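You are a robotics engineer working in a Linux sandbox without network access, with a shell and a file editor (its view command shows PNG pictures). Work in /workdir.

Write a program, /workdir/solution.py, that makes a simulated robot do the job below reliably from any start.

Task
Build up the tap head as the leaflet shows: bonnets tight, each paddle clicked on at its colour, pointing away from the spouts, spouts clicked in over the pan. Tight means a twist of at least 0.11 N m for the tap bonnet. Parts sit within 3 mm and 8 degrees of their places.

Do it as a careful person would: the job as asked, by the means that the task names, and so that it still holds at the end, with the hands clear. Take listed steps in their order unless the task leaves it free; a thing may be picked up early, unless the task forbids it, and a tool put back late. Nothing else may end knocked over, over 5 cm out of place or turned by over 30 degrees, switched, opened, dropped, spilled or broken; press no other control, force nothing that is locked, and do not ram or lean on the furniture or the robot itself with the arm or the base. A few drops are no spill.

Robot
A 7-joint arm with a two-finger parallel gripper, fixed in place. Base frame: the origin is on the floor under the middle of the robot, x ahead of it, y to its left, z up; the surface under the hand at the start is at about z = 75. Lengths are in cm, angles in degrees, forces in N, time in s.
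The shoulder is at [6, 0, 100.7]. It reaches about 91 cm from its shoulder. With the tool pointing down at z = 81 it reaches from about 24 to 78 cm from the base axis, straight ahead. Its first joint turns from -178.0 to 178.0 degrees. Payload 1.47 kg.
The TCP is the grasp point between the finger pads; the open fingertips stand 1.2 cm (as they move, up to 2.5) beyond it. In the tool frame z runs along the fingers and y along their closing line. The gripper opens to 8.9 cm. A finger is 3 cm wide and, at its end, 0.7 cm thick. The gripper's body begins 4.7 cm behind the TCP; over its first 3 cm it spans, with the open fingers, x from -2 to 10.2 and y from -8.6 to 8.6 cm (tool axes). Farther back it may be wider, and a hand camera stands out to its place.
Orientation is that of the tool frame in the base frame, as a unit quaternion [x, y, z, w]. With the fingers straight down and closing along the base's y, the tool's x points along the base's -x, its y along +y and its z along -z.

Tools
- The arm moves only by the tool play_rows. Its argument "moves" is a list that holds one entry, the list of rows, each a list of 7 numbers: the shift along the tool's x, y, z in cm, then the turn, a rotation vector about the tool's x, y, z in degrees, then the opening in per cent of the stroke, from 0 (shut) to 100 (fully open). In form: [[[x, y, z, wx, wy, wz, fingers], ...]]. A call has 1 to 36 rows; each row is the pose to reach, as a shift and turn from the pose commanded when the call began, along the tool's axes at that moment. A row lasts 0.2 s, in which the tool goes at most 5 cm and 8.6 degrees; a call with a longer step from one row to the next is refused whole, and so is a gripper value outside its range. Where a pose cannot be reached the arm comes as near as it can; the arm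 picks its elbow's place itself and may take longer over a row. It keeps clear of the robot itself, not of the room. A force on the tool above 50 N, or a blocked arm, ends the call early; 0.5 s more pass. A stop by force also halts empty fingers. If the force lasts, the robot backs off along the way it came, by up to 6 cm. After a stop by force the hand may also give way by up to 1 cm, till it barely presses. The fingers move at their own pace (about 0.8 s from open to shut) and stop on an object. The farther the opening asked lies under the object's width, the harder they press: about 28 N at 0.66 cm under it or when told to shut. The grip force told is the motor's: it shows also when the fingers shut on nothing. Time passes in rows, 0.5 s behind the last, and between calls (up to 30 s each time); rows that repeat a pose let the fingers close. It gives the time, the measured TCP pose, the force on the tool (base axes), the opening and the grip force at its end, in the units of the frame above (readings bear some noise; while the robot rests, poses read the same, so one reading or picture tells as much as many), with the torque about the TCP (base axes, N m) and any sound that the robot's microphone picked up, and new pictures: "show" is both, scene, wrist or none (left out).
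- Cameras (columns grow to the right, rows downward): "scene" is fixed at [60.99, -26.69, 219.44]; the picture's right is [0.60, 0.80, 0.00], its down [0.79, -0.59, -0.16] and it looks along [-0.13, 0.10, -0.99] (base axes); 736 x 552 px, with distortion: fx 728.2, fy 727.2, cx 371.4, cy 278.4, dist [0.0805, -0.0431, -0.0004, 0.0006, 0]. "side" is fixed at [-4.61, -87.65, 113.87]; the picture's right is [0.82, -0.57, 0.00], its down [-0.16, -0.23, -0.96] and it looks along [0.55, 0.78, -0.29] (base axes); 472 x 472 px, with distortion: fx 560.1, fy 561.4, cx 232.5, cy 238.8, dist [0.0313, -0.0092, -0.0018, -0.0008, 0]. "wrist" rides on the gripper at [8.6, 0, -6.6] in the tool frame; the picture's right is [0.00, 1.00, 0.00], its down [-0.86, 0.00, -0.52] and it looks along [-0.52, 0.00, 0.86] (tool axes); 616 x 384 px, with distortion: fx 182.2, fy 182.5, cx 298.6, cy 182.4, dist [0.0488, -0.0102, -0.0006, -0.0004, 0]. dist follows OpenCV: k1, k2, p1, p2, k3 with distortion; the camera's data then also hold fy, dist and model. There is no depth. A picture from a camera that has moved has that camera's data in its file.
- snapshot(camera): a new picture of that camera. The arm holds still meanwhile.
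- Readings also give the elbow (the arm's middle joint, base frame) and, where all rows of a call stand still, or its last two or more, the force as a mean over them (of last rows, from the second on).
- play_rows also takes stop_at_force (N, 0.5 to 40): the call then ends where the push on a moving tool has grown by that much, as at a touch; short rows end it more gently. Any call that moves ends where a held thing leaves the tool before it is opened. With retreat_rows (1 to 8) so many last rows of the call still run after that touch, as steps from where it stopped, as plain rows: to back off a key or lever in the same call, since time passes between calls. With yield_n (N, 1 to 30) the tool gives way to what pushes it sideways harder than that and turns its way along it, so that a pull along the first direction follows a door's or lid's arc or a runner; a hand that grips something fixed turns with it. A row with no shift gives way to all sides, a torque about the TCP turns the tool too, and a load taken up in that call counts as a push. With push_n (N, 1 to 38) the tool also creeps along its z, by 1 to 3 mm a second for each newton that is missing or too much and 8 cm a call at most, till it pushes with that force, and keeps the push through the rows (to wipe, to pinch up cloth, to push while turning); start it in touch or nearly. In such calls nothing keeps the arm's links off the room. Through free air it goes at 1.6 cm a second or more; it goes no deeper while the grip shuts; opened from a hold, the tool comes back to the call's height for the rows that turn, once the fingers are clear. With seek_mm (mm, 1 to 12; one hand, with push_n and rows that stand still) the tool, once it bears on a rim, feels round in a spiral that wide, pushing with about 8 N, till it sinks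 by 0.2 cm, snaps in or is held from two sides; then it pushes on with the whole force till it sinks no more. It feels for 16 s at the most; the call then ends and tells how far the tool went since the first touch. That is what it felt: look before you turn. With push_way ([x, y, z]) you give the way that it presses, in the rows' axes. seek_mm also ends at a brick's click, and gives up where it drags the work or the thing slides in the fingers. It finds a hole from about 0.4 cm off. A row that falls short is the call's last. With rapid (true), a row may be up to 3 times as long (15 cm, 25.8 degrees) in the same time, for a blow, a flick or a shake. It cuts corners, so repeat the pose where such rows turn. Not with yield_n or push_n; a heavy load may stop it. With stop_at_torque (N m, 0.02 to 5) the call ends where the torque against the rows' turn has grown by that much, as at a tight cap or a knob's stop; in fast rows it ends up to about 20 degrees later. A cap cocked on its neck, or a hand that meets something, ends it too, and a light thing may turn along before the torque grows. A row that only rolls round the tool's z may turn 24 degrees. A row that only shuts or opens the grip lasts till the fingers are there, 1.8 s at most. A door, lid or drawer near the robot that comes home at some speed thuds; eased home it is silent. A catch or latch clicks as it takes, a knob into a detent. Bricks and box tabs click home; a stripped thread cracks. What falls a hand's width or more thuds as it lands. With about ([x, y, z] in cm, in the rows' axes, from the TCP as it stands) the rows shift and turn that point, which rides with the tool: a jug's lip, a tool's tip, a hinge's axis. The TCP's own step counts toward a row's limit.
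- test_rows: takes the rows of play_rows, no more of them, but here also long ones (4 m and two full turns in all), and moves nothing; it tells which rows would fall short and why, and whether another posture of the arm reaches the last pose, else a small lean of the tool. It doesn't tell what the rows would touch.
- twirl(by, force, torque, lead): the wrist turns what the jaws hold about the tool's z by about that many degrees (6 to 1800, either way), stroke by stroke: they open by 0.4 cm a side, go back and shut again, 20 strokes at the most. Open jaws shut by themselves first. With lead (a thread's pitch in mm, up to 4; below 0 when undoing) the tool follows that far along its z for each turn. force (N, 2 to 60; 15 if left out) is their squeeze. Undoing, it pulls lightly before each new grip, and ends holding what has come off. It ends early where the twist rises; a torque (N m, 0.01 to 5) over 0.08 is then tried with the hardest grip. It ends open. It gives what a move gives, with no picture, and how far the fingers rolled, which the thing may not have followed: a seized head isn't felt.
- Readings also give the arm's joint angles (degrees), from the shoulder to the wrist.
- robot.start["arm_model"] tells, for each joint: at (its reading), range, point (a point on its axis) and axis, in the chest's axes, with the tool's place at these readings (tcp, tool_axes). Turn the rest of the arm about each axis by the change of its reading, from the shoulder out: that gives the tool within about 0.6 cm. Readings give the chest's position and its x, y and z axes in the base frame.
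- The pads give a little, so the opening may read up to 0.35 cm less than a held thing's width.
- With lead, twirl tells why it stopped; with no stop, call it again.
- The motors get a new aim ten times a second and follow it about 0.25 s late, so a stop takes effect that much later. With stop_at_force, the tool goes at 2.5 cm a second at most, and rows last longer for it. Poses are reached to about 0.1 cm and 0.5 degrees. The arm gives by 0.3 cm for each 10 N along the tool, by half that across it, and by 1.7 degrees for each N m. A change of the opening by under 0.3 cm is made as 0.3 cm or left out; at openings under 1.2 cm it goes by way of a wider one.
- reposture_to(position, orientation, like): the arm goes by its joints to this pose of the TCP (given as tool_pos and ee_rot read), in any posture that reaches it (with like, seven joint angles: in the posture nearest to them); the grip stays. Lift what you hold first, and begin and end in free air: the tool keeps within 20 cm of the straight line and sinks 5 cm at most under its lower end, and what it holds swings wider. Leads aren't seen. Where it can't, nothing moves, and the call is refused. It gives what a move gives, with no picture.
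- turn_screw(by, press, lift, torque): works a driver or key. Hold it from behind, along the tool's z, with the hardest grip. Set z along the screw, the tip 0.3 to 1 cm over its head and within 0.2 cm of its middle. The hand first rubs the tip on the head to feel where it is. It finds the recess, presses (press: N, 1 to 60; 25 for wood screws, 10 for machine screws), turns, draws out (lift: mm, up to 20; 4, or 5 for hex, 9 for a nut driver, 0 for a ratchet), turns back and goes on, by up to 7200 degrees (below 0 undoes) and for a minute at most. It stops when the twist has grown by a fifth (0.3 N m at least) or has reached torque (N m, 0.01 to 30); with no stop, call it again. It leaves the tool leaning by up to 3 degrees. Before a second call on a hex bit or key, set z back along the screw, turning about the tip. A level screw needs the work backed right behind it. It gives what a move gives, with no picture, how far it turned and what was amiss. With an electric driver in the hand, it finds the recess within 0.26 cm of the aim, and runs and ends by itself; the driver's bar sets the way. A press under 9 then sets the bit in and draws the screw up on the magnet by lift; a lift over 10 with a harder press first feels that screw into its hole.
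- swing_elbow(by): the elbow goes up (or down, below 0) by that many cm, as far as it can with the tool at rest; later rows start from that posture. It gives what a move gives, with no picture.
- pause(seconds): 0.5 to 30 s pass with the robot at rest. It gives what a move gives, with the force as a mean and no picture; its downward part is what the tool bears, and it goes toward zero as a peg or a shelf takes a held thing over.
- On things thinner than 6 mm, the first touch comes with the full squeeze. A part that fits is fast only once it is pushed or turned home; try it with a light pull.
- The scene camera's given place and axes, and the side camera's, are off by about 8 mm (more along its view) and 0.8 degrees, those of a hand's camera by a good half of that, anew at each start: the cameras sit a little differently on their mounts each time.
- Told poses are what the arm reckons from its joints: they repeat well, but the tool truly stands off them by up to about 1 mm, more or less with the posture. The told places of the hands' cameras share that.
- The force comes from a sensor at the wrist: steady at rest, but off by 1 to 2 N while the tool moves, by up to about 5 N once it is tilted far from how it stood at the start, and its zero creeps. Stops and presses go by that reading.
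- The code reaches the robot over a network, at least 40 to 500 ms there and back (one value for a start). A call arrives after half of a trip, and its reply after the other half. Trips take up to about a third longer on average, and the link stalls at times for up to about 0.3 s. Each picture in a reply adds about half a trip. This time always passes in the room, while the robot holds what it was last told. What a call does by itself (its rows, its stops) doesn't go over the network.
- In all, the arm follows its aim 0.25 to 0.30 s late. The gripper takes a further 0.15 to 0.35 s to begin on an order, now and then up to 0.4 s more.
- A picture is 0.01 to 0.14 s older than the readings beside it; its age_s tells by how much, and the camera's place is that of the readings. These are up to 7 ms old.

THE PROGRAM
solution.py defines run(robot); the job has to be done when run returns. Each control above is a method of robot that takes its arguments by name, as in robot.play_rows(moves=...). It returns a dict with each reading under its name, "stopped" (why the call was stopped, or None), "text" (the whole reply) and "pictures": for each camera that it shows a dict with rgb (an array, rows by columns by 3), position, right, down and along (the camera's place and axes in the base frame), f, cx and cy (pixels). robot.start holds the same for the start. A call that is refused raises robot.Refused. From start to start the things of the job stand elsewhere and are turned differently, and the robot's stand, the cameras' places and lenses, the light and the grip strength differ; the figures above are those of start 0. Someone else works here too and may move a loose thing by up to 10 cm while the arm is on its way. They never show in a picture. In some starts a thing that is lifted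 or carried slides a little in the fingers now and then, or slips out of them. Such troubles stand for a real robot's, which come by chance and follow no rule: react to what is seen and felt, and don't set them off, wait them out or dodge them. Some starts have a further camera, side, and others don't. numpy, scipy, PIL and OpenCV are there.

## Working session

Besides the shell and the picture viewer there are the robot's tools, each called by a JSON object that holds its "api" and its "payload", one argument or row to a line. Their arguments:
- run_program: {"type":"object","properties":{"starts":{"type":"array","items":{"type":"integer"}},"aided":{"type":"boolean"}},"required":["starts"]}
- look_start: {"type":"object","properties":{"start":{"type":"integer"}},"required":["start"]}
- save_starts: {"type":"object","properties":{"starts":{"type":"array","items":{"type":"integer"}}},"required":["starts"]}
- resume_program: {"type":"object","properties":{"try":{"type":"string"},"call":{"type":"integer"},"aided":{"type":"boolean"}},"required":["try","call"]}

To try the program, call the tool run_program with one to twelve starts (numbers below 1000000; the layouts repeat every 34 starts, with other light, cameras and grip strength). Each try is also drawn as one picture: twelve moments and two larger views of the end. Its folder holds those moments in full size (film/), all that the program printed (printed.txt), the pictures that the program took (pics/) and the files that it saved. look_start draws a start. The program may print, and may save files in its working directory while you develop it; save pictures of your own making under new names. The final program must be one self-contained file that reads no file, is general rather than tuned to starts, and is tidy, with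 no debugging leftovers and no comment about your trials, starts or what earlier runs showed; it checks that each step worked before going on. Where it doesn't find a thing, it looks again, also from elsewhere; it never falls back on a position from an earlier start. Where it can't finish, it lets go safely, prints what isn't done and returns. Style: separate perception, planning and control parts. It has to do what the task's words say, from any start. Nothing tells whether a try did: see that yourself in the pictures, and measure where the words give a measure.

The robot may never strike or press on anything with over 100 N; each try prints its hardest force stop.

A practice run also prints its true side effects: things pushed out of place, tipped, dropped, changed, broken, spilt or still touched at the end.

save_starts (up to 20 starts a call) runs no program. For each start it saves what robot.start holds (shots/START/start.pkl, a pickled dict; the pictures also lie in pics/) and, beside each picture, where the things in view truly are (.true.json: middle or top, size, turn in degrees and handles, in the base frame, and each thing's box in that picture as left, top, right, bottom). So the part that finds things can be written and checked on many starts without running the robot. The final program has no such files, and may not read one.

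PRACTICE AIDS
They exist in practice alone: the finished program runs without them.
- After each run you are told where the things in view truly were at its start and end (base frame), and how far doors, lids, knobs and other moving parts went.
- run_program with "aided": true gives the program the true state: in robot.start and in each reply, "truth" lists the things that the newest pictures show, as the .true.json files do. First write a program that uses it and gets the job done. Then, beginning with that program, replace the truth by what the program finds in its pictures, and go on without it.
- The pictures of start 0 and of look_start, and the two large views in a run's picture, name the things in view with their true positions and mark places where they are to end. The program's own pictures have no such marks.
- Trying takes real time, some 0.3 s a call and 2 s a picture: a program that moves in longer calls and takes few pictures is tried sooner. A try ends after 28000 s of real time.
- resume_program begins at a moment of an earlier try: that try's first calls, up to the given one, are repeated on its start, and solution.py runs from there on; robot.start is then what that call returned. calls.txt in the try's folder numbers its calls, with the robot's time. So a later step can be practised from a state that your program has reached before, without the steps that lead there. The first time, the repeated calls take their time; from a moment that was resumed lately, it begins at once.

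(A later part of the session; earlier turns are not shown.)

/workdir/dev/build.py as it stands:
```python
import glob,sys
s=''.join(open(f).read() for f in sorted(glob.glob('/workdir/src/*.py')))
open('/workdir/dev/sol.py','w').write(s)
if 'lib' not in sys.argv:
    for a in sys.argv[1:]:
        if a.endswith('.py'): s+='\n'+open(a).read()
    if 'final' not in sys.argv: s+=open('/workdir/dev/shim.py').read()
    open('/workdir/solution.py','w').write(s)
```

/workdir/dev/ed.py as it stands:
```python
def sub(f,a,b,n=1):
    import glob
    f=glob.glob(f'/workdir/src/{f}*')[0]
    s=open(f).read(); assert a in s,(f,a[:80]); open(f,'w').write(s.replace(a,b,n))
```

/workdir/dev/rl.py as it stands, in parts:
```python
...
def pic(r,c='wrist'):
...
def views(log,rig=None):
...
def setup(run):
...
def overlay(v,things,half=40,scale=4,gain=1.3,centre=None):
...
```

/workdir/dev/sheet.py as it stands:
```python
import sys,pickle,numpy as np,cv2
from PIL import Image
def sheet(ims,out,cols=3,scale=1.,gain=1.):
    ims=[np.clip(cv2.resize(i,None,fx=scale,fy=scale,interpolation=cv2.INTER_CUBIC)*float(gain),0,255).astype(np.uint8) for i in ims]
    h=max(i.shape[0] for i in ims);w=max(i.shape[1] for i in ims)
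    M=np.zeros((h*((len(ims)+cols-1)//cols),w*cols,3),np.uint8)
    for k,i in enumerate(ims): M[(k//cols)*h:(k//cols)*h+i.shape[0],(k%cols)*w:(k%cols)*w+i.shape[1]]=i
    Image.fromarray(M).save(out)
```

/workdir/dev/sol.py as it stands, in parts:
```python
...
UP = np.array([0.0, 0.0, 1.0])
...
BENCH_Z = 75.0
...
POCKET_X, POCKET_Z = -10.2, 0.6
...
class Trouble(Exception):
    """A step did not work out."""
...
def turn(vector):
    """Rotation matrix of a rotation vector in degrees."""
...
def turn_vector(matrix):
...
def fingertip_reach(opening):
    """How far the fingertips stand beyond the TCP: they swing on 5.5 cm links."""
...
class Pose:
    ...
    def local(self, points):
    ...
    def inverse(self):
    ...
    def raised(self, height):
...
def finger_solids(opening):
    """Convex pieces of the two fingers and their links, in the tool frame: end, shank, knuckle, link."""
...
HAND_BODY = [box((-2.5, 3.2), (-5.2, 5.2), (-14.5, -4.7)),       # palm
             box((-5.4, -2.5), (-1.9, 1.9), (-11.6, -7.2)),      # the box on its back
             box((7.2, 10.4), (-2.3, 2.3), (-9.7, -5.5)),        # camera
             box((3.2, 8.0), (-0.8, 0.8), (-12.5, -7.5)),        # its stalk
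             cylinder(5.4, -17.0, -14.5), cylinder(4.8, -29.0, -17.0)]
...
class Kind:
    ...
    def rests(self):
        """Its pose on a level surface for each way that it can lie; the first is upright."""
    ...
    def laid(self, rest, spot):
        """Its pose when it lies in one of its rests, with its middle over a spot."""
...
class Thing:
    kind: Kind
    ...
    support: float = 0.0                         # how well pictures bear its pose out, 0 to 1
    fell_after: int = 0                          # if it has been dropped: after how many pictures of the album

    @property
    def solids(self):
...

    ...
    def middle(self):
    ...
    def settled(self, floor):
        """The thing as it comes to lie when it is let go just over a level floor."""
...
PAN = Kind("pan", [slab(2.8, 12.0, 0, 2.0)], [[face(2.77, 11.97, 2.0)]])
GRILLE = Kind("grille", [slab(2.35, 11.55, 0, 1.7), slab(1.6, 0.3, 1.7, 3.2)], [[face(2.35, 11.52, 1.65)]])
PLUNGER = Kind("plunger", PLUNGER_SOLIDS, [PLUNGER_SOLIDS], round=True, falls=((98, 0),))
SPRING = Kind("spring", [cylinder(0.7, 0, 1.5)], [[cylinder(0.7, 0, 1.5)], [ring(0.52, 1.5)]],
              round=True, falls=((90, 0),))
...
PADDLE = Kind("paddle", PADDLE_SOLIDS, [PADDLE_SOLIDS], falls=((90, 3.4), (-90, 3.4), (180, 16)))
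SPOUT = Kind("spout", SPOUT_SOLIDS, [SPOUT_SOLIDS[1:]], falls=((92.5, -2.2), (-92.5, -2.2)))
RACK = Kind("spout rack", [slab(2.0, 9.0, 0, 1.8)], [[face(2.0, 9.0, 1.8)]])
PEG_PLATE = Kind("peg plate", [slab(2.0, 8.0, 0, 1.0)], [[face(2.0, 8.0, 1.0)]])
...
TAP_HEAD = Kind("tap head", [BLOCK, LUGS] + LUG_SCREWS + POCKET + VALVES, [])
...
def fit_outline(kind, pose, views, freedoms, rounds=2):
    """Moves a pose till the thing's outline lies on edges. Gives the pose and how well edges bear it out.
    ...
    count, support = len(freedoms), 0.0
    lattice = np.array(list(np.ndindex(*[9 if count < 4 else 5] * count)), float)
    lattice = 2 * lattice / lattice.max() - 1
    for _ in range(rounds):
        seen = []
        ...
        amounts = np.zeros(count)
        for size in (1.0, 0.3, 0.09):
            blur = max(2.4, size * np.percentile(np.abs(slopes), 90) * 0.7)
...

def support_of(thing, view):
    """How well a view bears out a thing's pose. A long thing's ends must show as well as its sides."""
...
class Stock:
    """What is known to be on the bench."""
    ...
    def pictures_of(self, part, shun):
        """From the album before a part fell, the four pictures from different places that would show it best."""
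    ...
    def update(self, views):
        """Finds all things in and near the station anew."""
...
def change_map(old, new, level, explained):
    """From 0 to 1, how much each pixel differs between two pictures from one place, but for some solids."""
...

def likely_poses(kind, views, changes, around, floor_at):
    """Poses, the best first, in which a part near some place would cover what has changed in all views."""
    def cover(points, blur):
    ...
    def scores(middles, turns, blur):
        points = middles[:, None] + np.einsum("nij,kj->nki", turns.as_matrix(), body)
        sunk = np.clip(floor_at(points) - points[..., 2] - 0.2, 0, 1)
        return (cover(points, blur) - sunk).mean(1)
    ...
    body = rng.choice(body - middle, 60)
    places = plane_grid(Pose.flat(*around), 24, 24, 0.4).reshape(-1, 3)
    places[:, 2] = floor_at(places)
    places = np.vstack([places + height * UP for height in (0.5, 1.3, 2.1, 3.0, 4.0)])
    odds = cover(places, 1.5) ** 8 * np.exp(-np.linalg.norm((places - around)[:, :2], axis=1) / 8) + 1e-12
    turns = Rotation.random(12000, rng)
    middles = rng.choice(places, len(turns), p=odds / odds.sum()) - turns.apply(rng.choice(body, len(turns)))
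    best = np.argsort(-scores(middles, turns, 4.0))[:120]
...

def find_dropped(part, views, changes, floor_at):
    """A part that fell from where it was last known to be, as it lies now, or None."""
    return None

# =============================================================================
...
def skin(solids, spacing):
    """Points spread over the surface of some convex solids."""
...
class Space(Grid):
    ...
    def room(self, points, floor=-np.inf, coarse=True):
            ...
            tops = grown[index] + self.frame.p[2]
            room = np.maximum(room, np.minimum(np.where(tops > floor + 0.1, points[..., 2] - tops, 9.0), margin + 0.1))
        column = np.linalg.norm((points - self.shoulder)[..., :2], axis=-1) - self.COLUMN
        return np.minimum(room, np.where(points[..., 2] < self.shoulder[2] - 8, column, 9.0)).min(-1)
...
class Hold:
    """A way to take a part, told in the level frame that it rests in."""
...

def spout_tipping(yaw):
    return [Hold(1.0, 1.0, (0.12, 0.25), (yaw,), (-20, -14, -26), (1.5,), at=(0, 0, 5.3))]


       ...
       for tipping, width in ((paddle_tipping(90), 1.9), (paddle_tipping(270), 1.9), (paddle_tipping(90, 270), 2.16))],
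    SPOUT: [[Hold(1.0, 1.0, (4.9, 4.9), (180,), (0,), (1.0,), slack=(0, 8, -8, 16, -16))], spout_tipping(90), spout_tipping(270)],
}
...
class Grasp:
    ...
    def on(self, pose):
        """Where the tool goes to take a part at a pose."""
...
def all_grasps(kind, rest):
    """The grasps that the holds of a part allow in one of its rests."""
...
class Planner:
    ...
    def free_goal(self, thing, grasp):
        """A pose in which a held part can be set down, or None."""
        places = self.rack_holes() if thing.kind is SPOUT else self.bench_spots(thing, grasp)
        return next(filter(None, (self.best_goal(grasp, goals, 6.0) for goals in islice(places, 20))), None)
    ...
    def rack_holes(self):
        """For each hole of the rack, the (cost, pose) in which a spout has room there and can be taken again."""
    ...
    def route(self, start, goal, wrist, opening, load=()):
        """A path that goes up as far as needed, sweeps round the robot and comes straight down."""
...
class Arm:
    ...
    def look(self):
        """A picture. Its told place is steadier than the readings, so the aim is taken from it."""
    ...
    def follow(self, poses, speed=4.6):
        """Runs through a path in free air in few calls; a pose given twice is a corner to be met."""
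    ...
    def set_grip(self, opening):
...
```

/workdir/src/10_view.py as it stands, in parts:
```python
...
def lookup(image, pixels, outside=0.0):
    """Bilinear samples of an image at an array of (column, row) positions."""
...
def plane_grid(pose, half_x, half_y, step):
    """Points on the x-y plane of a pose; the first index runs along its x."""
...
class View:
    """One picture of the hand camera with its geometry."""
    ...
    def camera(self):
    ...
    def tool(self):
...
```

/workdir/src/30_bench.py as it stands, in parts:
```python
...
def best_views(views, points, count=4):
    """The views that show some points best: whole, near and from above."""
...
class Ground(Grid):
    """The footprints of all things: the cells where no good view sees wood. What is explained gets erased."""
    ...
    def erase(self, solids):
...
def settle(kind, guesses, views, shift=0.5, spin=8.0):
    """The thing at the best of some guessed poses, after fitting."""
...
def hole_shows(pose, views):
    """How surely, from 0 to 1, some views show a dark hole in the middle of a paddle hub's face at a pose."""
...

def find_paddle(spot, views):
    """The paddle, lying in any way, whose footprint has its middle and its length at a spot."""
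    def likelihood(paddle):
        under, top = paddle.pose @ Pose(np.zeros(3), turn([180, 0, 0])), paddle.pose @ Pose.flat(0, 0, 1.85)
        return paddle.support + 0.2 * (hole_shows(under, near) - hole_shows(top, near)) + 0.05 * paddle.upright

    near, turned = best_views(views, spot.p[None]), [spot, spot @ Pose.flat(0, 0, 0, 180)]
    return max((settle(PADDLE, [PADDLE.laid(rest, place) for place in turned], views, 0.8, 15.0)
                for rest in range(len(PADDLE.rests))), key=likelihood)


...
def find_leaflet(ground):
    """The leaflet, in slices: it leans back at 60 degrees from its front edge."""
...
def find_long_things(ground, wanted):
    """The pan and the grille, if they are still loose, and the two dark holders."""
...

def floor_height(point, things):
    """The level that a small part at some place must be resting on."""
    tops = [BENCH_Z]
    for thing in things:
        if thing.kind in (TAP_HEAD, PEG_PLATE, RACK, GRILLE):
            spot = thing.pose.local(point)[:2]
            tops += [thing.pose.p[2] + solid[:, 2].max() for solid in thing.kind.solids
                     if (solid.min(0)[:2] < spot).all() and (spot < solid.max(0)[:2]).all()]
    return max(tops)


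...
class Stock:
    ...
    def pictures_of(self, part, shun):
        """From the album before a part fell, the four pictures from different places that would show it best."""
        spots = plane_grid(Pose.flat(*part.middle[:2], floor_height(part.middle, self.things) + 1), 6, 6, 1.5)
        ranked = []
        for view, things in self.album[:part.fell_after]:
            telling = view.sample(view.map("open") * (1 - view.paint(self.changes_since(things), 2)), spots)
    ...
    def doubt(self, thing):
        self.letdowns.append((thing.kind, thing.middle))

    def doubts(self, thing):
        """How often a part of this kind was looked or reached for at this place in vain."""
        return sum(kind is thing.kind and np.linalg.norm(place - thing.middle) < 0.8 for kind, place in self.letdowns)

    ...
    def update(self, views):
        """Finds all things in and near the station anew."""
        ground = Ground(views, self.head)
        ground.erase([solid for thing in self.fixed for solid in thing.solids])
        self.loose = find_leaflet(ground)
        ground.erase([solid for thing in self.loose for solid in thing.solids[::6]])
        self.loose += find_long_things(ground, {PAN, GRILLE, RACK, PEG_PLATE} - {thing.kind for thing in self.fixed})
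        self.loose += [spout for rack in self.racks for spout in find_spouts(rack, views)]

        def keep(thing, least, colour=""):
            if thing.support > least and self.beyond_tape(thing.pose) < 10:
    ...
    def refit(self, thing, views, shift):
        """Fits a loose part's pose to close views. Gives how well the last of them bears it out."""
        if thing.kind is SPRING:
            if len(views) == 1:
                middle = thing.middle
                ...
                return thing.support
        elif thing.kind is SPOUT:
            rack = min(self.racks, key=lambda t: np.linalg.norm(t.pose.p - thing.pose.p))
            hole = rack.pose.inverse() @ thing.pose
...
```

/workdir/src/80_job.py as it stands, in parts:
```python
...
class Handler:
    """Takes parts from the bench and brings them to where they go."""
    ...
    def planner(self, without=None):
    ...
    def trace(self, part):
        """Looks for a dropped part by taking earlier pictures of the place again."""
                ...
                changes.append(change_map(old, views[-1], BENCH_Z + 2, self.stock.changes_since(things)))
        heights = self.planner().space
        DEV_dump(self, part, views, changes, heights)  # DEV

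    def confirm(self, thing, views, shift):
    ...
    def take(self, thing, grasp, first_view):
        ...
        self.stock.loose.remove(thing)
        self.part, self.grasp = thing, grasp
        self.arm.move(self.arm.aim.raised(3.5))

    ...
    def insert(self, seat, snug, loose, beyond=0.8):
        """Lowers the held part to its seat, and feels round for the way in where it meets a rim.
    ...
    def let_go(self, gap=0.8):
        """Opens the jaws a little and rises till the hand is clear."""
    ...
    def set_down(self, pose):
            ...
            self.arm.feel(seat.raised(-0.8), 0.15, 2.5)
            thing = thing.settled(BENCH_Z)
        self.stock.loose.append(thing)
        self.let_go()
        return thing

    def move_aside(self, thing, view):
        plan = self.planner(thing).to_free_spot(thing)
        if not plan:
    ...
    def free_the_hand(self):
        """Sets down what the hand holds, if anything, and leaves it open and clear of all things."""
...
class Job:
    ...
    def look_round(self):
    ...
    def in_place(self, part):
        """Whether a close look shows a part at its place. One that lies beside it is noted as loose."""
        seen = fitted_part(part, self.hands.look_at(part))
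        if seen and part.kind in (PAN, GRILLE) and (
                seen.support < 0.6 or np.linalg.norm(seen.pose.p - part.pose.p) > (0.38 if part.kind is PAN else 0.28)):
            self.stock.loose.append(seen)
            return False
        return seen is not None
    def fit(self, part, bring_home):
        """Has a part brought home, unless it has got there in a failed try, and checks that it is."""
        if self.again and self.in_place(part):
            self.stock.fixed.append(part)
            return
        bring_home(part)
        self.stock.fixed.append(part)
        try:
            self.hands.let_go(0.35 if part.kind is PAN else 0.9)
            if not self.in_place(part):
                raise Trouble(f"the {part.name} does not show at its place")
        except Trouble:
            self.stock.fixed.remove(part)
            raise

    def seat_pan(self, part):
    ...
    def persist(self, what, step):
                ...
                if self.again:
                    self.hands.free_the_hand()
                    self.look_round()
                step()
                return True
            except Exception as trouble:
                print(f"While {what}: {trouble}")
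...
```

```bash
cd /workdir && cat > /tmp/e.py <<'E'
from ed import sub
sub('05','''    fell_after: int = 0                          # if it has been dropped: after how many pictures of the album
''','''    taken_after: int = 0                         # how many pictures the album held when it was last picked up
    stray: bool = False                          # it lies in a way that a look round would miss
''')
sub('30','self.album[:part.fell_after]','self.album[:part.taken_after]')
sub('30','''        """From the album before a part fell, the four pictures from different places that would show it best."""''',
'''        """From the album before a part was taken, four pictures from different places that would show it well now."""''')
sub('30','''def floor_height(point, things):
    """The level that a small part at some place must be resting on."""
    tops = [BENCH_Z]
    for thing in things:
        if thing.kind in (TAP_HEAD, PEG_PLATE, RACK, GRILLE):
            spot = thing.pose.local(point)[:2]
            tops += [thing.pose.p[2] + solid[:, 2].max() for solid in thing.kind.solids
                     if (solid.min(0)[:2] < spot).all() and (spot < solid.max(0)[:2]).all()]
    return max(tops)
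''','''def floor_height(points, things):
    """The level that a small part at each of some places must be resting on."""
    tops = BENCH_Z
    for thing in things:
        if thing.kind in (TAP_HEAD, PEG_PLATE, RACK, GRILLE):
            spots = thing.pose.local(points)[..., :2]
            for solid in thing.kind.solids:
                over = ((solid.min(0)[:2] < spots) & (spots < solid.max(0)[:2])).all(-1)
                tops = np.maximum(tops, over * (thing.pose.p[2] + solid[:, 2].max()))
    return tops
''')
sub('30','''        self.letdowns.append((thing.kind, thing.middle))
''','''        self.letdowns.append((thing.kind, thing.middle))
        if thing.stray and thing in self.loose:
            self.loose.remove(thing)
            self.missing.append(thing)
''')
sub('30','''        ground = Ground(views, self.head)
        ground.erase([solid for thing in self.fixed for solid in thing.solids])
        self.loose = find_leaflet(ground)
        ground.erase([solid for thing in self.loose for solid in thing.solids[::6]])
        self.loose += find_long_things(ground, {PAN, GRILLE, RACK, PEG_PLATE} - {thing.kind for thing in self.fixed})
''','''        ground = Ground(views, self.head)
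        self.loose = [thing for thing in self.loose if thing.stray]
        ground.erase([solid for thing in self.things for solid in thing.solids])
        for leaflet in find_leaflet(ground):
            self.loose.append(leaflet)
            ground.erase(leaflet.solids[::6])
        self.loose += find_long_things(ground, {PAN, GRILLE, RACK, PEG_PLATE} - {thing.kind for thing in self.things})
''')
sub('30','''        if thing.kind is SPRING:
            if len(views) == 1:''','''        if thing.stray:
            thing.pose, _ = fit_outline(thing.kind, thing.pose, views + thing.witnesses, in_space(thing, 0.3))
        elif thing.kind is SPRING:
            if len(views) == 1:''')
sub('05','''    stray: bool = False                          # it lies in a way that a look round would miss
''','''    witnesses: list = field(default_factory=list)    # the views that show it, if it lies where a look round would miss it
''')
import re
f='/workdir/src/30_bench.py'; s=open(f).read(); open(f,'w').write(s.replace('thing.stray','thing.witnesses'))
sub('25','''    lattice = np.array(list(np.ndindex(*[9 if count < 4 else 5] * count)), float)
    lattice = 2 * lattice / lattice.max() - 1
''','''    if count < 4:
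        lattice, sizes = np.array(list(product(np.linspace(-1, 1, 9), repeat=count))), (1.0, 0.3, 0.09)
    else:
        lattice, sizes = np.random.default_rng(0).uniform(-1, 1, (1500, count)), np.geomspace(0.7, 0.07, 6)
        lattice[0] = 0.0
''')
sub('25','for size in (1.0, 0.3, 0.09):','for size in sizes:')
sub('25','''def support_of(''','''def in_space(thing, shift):
    """The freedoms of a thing that may lie in any way; it turns about its middle."""
    lever = thing.middle - thing.pose.p
    angle = shift / np.linalg.norm(np.vstack(thing.solids) - thing.middle, axis=1).max()
    return [(shift * axis, np.zeros(3)) for axis in np.eye(3)] \\
        + [(np.cross(lever, angle * axis), np.degrees(angle * axis)) for axis in np.eye(3)]


def support_of(''')
sub('33','''def likely_poses(kind, views, changes, around, floor_at):
    """Poses, the best first, in which a part near some place would cover what has changed in all views."""''','''def likely_poses(kind, views, changes, around, things):
    """(cover, pose), the best first, in which a part near some place would cover what has changed in all views."""''')
sub('33','''        sunk = np.clip(floor_at(points) - points[..., 2] - 0.2, 0, 1)''','''        sunk = np.clip(lookup(floors, (points - places[0, 0])[..., 1::-1] / 0.4) - points[..., 2] - 0.2, 0, 1)''')
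sub('33','''    places = plane_grid(Pose.flat(*around), 24, 24, 0.4).reshape(-1, 3)
    places[:, 2] = floor_at(places)
    places = np.vstack([places + height * UP for height in (0.5, 1.3, 2.1, 3.0, 4.0)])
    odds = cover(places, 1.5) ** 8 * np.exp(-np.linalg.norm((places - around)[:, :2], axis=1) / 8) + 1e-12
''','''    places = plane_grid(Pose.flat(*around), 24, 24, 0.4)
    places[..., 2] = floors = floor_height(places, things).astype(np.float32)
    cells = np.vstack([places.reshape(-1, 3) + height * UP for height in (0.5, 1.3, 2.1, 3.0, 4.0)])
    odds = cover(cells, 1.5) ** 8 * np.exp(-np.linalg.norm((cells - around)[:, :2], axis=1) / 8) + 1e-12
''')
sub('33','rng.choice(places, len(turns)','rng.choice(cells, len(turns)')
sub('33','''def find_dropped(part, views, changes, floor_at):
    """A part that fell from where it was last known to be, as it lies now, or None."""
    return None
''','''def find_dropped(part, views, changes, things):
    """A part that fell from where it was last known to be, as it lies now, or None."""
    guesses, found = [], []
    for cover, pose in likely_poses(part.kind, views, changes, part.middle, things):
        marks = pose.at(np.vstack(part.kind.solids)[::8] * ([0, 0, 1] if part.kind.round else 1))
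        if len(found) < 12 and cover > 0.5 and all(np.abs(marks - other).max() > 0.7 for other in guesses):
            guesses.append(marks)
            thing = replace(part, pose=pose, witnesses=views)
            thing.pose, thing.support = fit_outline(part.kind, pose, views, in_space(thing, 0.5), 3)
            found.append((thing.support + 0.5 * cover + hub_clue(thing, views), thing))
    return max(found, key=lambda entry: entry[0], default=(0, None))[1]
''')
sub('30','''def find_paddle(spot, views):
    """The paddle, lying in any way, whose footprint has its middle and its length at a spot."""
    def likelihood(paddle):
        under, top = paddle.pose @ Pose(np.zeros(3), turn([180, 0, 0])), paddle.pose @ Pose.flat(0, 0, 1.85)
        return paddle.support + 0.2 * (hole_shows(under, near) - hole_shows(top, near)) + 0.05 * paddle.upright

    near, turned = best_views(views, spot.p[None]), [spot, spot @ Pose.flat(0, 0, 0, 180)]
    return max((settle(PADDLE, [PADDLE.laid(rest, place) for place in turned], views, 0.8, 15.0)
                for rest in range(len(PADDLE.rests))), key=likelihood)
''','''def hub_clue(thing, views):
    """What speaks for a paddle's pose besides its outline: the hole in its hub is on the underside."""
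    if thing.kind is not PADDLE:
        return 0.0
    under, top = thing.pose @ Pose(np.zeros(3), turn([180, 0, 0])), thing.pose @ Pose.flat(0, 0, 1.85)
    return 0.2 * (hole_shows(under, views) - hole_shows(top, views)) + 0.05 * thing.upright


def find_paddle(spot, views):
    """The paddle, lying in any way, whose footprint has its middle and its length at a spot."""
    near, turned = best_views(views, spot.p[None]), [spot, spot @ Pose.flat(0, 0, 0, 180)]
    return max((settle(PADDLE, [PADDLE.laid(rest, place) for place in turned], views, 0.8, 15.0)
                for rest in range(len(PADDLE.rests))), key=lambda paddle: paddle.support + hub_clue(paddle, near))
''')
sub('80','''        heights = self.planner().space
        DEV_dump(self, part, views, changes, heights)  # DEV
''','''        found = find_dropped(part, views, changes, self.stock.things) if len(views) > 1 else None
        DEV_dump(self, part, views, changes, found)  # DEV
        if found and found.support > self.LEAST_SUPPORT[part.kind]:
            self.stock.missing.remove(part)
            flat = found.settled(BENCH_Z).pose.inverse() @ found.pose
            if part.kind is SPOUT or np.linalg.norm(flat.p) > 0.4 or np.linalg.norm(turn_vector(flat.R)) > 12:
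                self.stock.loose.append(found)
''')
sub('80','''        self.part, self.grasp = thing, grasp
''','''        self.part, self.grasp = replace(thing, taken_after=len(self.stock.album), witnesses=[]), grasp
''')
sub('80','''            thing = thing.settled(BENCH_Z)
        self.stock.loose.append(thing)
        self.let_go()
        return thing
''','''            thing = thing.settled(BENCH_Z)
        self.stock.loose.append(thing)
        self.let_go()
        if thing.kind is SPOUT and not thing.upright:
            thing.witnesses = [self.arm.look()]
        return thing
''')
sub('80','''        if thing.kind is SPOUT:
            self.insert(seat, 0.4, 1.0)''','''        if thing.kind is SPOUT and thing.upright:
            self.insert(seat, 0.4, 1.0)''')
sub('80','''        else:
            self.let_go()


''','''            return
        if self.part:
            self.stock.missing.append(replace(self.part, pose=self.arm.pose @ self.grasp.tool.inverse()))
        self.let_go()


''')
sub('80','''        if self.again and self.in_place(part):
            self.stock.fixed.append(part)
            return
        bring_home(part)
        self.stock.fixed.append(part)
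''','''        if self.again and self.in_place(part):
            self.stock.loose = [thing for thing in self.stock.loose if np.linalg.norm(thing.middle - part.middle) > 1.2]
            self.stock.fixed.append(part)
            return
        bring_home(part)
        part.taken_after = self.hands.part.taken_after
        self.stock.fixed.append(part)
''')
sub('80','''            self.stock.fixed.remove(part)
            raise''','''            self.stock.fixed.remove(part)
            self.stock.missing.append(replace(part))
            raise''')
sub('80','''                    self.hands.free_the_hand()
                    self.look_round()
''','''                    self.hands.free_the_hand()
                    for part in list(self.stock.missing):
                        self.hands.trace(part)
                    self.look_round()
''')
sub('80','''        if seen and part.kind in (PAN, GRILLE) and (
                seen.support < 0.6 or np.linalg.norm(seen.pose.p - part.pose.p) > (0.38 if part.kind is PAN else 0.28)):
            self.stock.loose.append(seen)
''','''        if seen and part.kind in (PAN, GRILLE) and (
                seen.support < 0.6 or np.linalg.norm(seen.pose.p - part.pose.p) > (0.38 if part.kind is PAN else 0.28)):
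            self.stock.loose = [thing for thing in self.stock.loose if thing.kind is not part.kind] + [seen]
''')
# holds of a lying spout
sub('55','''def spout_tipping(yaw):
    return [Hold(1.0, 1.0, (0.12, 0.25), (yaw,), (-20, -14, -26), (1.5,), at=(0, 0, 5.3))]
''','''def spout_lying(side):
    """By its leg, to stand it up; or anywhere along its length, to lay it down elsewhere."""
    return [Hold(1.0, 1.0, (0.12, 0.45), (90 * side,), (-20, -14, -26), (1.5,), at=(0, 0, 5.3), tip_to=70),
            Hold(1.0, 1.0, (0.12, 0.45), (-90 * side,), (62, 52, 42), (-1.5,), at=(0, 0, 3.0), tip_to=-28),
            Hold(1.3, 1.3, (0.12, 0.55), (90, 270), (0, 15, -15), at=(0, 0, 3.9))] \\
        + [Hold(1.3, 1.3, (0.12, 0.55), (90 - side * a, 270 - side * a), (0, 15, -15),
                at=(2.85 * np.cos(np.radians(a)) - 3, 0, 4.9 + 2.85 * np.sin(np.radians(a)))) for a in (45, 90, 135)]
''')
sub('55','spout_tipping(90), spout_tipping(270)]','spout_lying(1), spout_lying(-1)]')
sub('55','places = self.rack_holes() if thing.kind is SPOUT else','places = self.rack_holes() if thing.kind is SPOUT and grasp.rest[2, 2] > 0.5 else')
sub('55','''            room = np.maximum(room, np.minimum(np.where(tops > floor + 0.1, points[..., 2] - tops, 9.0), margin + 0.1))
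''','''            counts = tops > np.minimum(floor + 0.1, points[..., 2])
            room = np.maximum(room, np.minimum(np.where(counts, points[..., 2] - tops, 9.0), margin + 0.1))
''')
E
dev/py /tmp/e.py; cat >> dev/shim.py <<'E'
def DEV_dump(hands, part, views, changes, found):
    th = lambda t: t and (t.kind.name, t.pose.p, t.pose.R, t.colour, t.support)
    rec = hands.arm.robot; n = len(rec.log) - 1; rig = hands.arm.rig
    snaps = [i for i, e in enumerate(rec.log) if e[0] == 'snapshot'][-len(views):] if views else []
    olds = [(o.told.p, o.told.R, np.asarray(o.picture)) for o in hands.retaken[-4:]]
    _pickle.dump(dict(part=th(part), snaps=snaps, changes=[(255 * c).astype(np.uint8) for c in changes], found=th(found), olds=olds,
                      things=[th(t) for t in hands.stock.things], rig=[rig.error.p, rig.error.R, rig.mount.p, rig.mount.R, rig.wood, rig.white]), open(f'trace_{n:04d}.pkl', 'wb'))
    T = [t for i in snaps for t in rec.log[i][2].get('truth') or [] if part.kind.name in t['name'] and part.colour in t['name']]
    t = min(T, key=lambda t: np.linalg.norm(t['centre'] - (found or part).middle), default=None)
    print('  traced', part.name, part.middle.round(), '->', found and (found.middle.round(1), round(float(np.degrees(np.arccos(found.pose.R[2, 2])))), round(found.support, 2)), 'true', t and (t['centre'], t['tilt']))
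E
cat > dev/inject.py <<'E'

# ---- dev: deliberate drops, to test the recovery ----
_ODDS = dict(pan=.3, grille=.3, plunger=.3, spring=.2, bonnet=.25, paddle=.3, spout=.5)
_rng = None; _count = {}
_carry = Handler.carry
def _dropping(self, pose, height):
    global _rng
    _rng = _rng or np.random.default_rng(int(1e4 * abs(self.stock.head.pose.p[0] * 977)) % 99991)
    name = self.part.kind.name; fitting = pose.p[2] > 75.4
    if fitting and not self.arm.job.again and _rng.random() < _ODDS[name]:
        load = [skin(replace(self.part, pose=self.grasp.tool.inverse()).solids, 1.5)]
        path = self.planner().route(self.arm.aim, (pose @ self.grasp.tool).raised(height), self.arm.wrist, self.arm.opening, load)
        far = np.cumsum([0] + [np.linalg.norm(a.p - b.p) + 0.3 for a, b in zip(path, path[1:])])
        k = int(np.searchsorted(far, _rng.random() * far[-1]))
        if k: self.arm.follow(path[:k])
        self.arm.grip = self.arm.opening + 1.2; self.arm.follow(path[k:k + 5] + [path[min(k + 4, len(path) - 1)]] * 2); self.arm.set_grip(self.arm.grip); self.arm.set_grip(self.arm.grip)
        self.holding = lambda: (self.__dict__.pop('holding'), False)[1]
        raise Trouble(f'INJECTED drop at {self.stock.head.pose.local(self.arm.pose.p).round()}')
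    return _carry(self, pose, height)
Handler.carry = _dropping
_init = Job.__init__
def _init2(self, robot): _init(self, robot); self.arm.job = self
Job.__init__ = _init2
Job.TRIES = 4
E
python dev/build.py lib; cat > /tmp/a.py <<'E'
from rl import *
# self collision of grasps while the open fingers come down
for kind in (SPOUT,PADDLE,PLUNGER):
  P=skin(kind.solids,.15)
  for rest in range(1,len(kind.rests)):
    L=kind.rests[rest]; bad={}
    for g in all_grasps(kind,rest):
        T=L@g.tool; worst=9
        for h in (0,.3,.6,1,1.5):
            Q=T.raised(h).local(L.at(P))
            for s in finger_solids(g.opening)+HAND_BODY:
                eq=ConvexHull(s).equations; worst=min(worst,(Q@eq[:,:3].T+eq[:,3]).max(1).min())
        Q=T.local(L.at(P)); m=(np.abs(Q[:,0])<1.5)&(Q[:,2]<fingertip_reach(g.width))&(np.abs(Q[:,1])<g.opening/2)
        key=(int(g.cost//4),round(g.opening-g.width,1)); bad.setdefault(key,[]).append((worst,np.ptp(Q[m,1]) if m.any() else 0,(Q[m,1].max()+Q[m,1].min())/2 if m.any() else 9,g.rest[2,2]))
    if kind is SPOUT and rest==1:
        for k,v in bad.items(): v=np.array(v); print(kind.name,rest,k,len(v),v.min(0).round(2),v.max(0).round(2))
    else: print(kind.name,rest,min(x[0] for v in bad.values() for x in v).round(2))
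E
dev/py /tmp/a.py
```

```text
spout 1 (0, 1.6) 6 [0.5  1.05 0.03 0.99] [0.55 1.05 0.03 1.  ]
spout 1 (0, 0.7) 6 [0.07 1.05 0.03 0.99] [0.3  1.05 0.03 1.  ]
spout 1 (1, 1.6) 6 [ 0.5   0.   -0.03  0.92] [0.5  1.6  0.04 1.  ]
spout 1 (1, 0.7) 6 [ 0.05  0.   -0.03  0.92] [0.18 1.6  0.04 1.  ]
spout 1 (2, 1.6) 8 [ 0.65  1.05 -0.02 -0.04] [ 0.65  1.6   0.02 -0.04]
spout 1 (2, 0.7) 8 [ 0.2   1.05 -0.02 -0.04] [ 0.2   1.6   0.02 -0.04]
spout 1 (3, 1.6) 2 [ 0.32  1.52 -0.11 -0.04] [ 0.32  1.52  0.11 -0.04]
spout 1 (3, 0.7) 2 [ 0.13  1.52 -0.11 -0.04] [ 0.13  1.52  0.11 -0.04]
spout 1 (4, 1.6) 14 [ 0.28  1.38 -0.11 -0.04] [ 0.37  1.52  0.11 -0.04]
spout 1 (4, 0.7) 14 [ 0.07  1.38 -0.11 -0.04] [ 0.14  1.52  0.11 -0.04]
spout 1 (5, 1.6) 2 [ 0.33  1.51 -0.11 -0.04] [ 0.33  1.51  0.11 -0.04]
spout 1 (5, 0.7) 2 [ 0.14  1.51 -0.11 -0.04] [ 0.14  1.51  0.11 -0.04]
spout 1 (6, 1.6) 6 [ 0.33  1.4  -0.13 -0.04] [ 0.37  1.46  0.13 -0.04]
spout 1 (6, 0.7) 6 [ 0.14  1.4  -0.13 -0.04] [ 0.18  1.46  0.13 -0.04]
spout 2 0.05
paddle 1 0.33
paddle 2 0.33
paddle 3 0.22
plunger 1 0.06
```

```bash
cd /workdir && cat > /tmp/e.py <<'E'
from ed import sub
sub('55','Hold(1.0, 1.0, (0.12, 0.45), (-90 * side,), (62, 52, 42), (-1.5,), at=(0, 0, 3.0)','Hold(1.0, 1.0, (0.12, 0.33), (-90 * side,), (62, 52, 42), (-1.5,), at=(0, 0, 3.6)')
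sub('55','Hold(1.3, 1.3, (0.12, 0.55), (90, 270), (0, 15, -15), at=(0, 0, 3.9))','Hold(1.1, 1.1, (0.12, 0.45), (90, 270), (0, 15, -15), at=(0, 0, 4.0))')
sub('55','Hold(1.3, 1.3, (0.12, 0.55), (90 - side','Hold(1.45, 1.45, (0.12, 0.45), (90 - side')
E
dev/py /tmp/e.py; python dev/build.py dev/inject.py; cat > /tmp/a.py <<'E'
from rl import *
import time
run='023_start158'; log,vs,rig,head=setup(run)
a=[v for v in vs if 'survey' in v.where]; olds=a[:10]; 
# the same survey places come round again after five surveys
news=a[50:60]; print([round(float(np.linalg.norm(o.camera.p-n.camera.p)),2) for o,n in zip(olds,news)])
st=Stock(head,[Thing(TAP_HEAD,head.pose)]); st.update(olds); print(len(st.album),len(st.loose))
part=Thing(SPOUT,Pose.flat(50,-18.4,81),taken_after=10); t=time.time()
ch=st.pictures_of(part,[]); print(time.time()-t,[olds.index(v) for v,_ in ch])
ex=[s for t in st.loose if t.kind not in(RACK,PEG_PLATE) and t.kind.name!='leaflet' for s in t.solids]+PAN.solids[:0]+[head.spot(POCKET_X,0,1).at(s) for s in GRILLE.solids]
V=[news[olds.index(v)] for v,_ in ch]; C=[change_map(v,n,77,ex) for (v,_),n in zip(ch,V)]; print(time.time()-t)
f=find_dropped(part,V,C,st.things); print(time.time()-t,f and (f.middle,f.support,f.rest))
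ims=[]
for v,c in zip(V,C):
    ims.append(overlay(v,[f],50,3)); w=View({**pic(log[v.i][2]),'rgb':np.dstack([c*190]*3)},8.87,rig); ims.append(overlay(w,[f],50,3))
sheet(ims[::2]+ims[1::2],'v/a.png',4)
E
dev/py /tmp/a.py
```

```text
[83.66, 41.71, 0.12, 41.91, 83.63, 83.22, 41.58, 0.07, 41.64, 83.22]
10 27
0.0075321197509765625 [3, 6, 5, 7]
0.17708539962768555
3.0527031421661377 (array([ 56.13819353, -14.7635515 ,  77.86532351]), 0.2521677017211914, 1)
```

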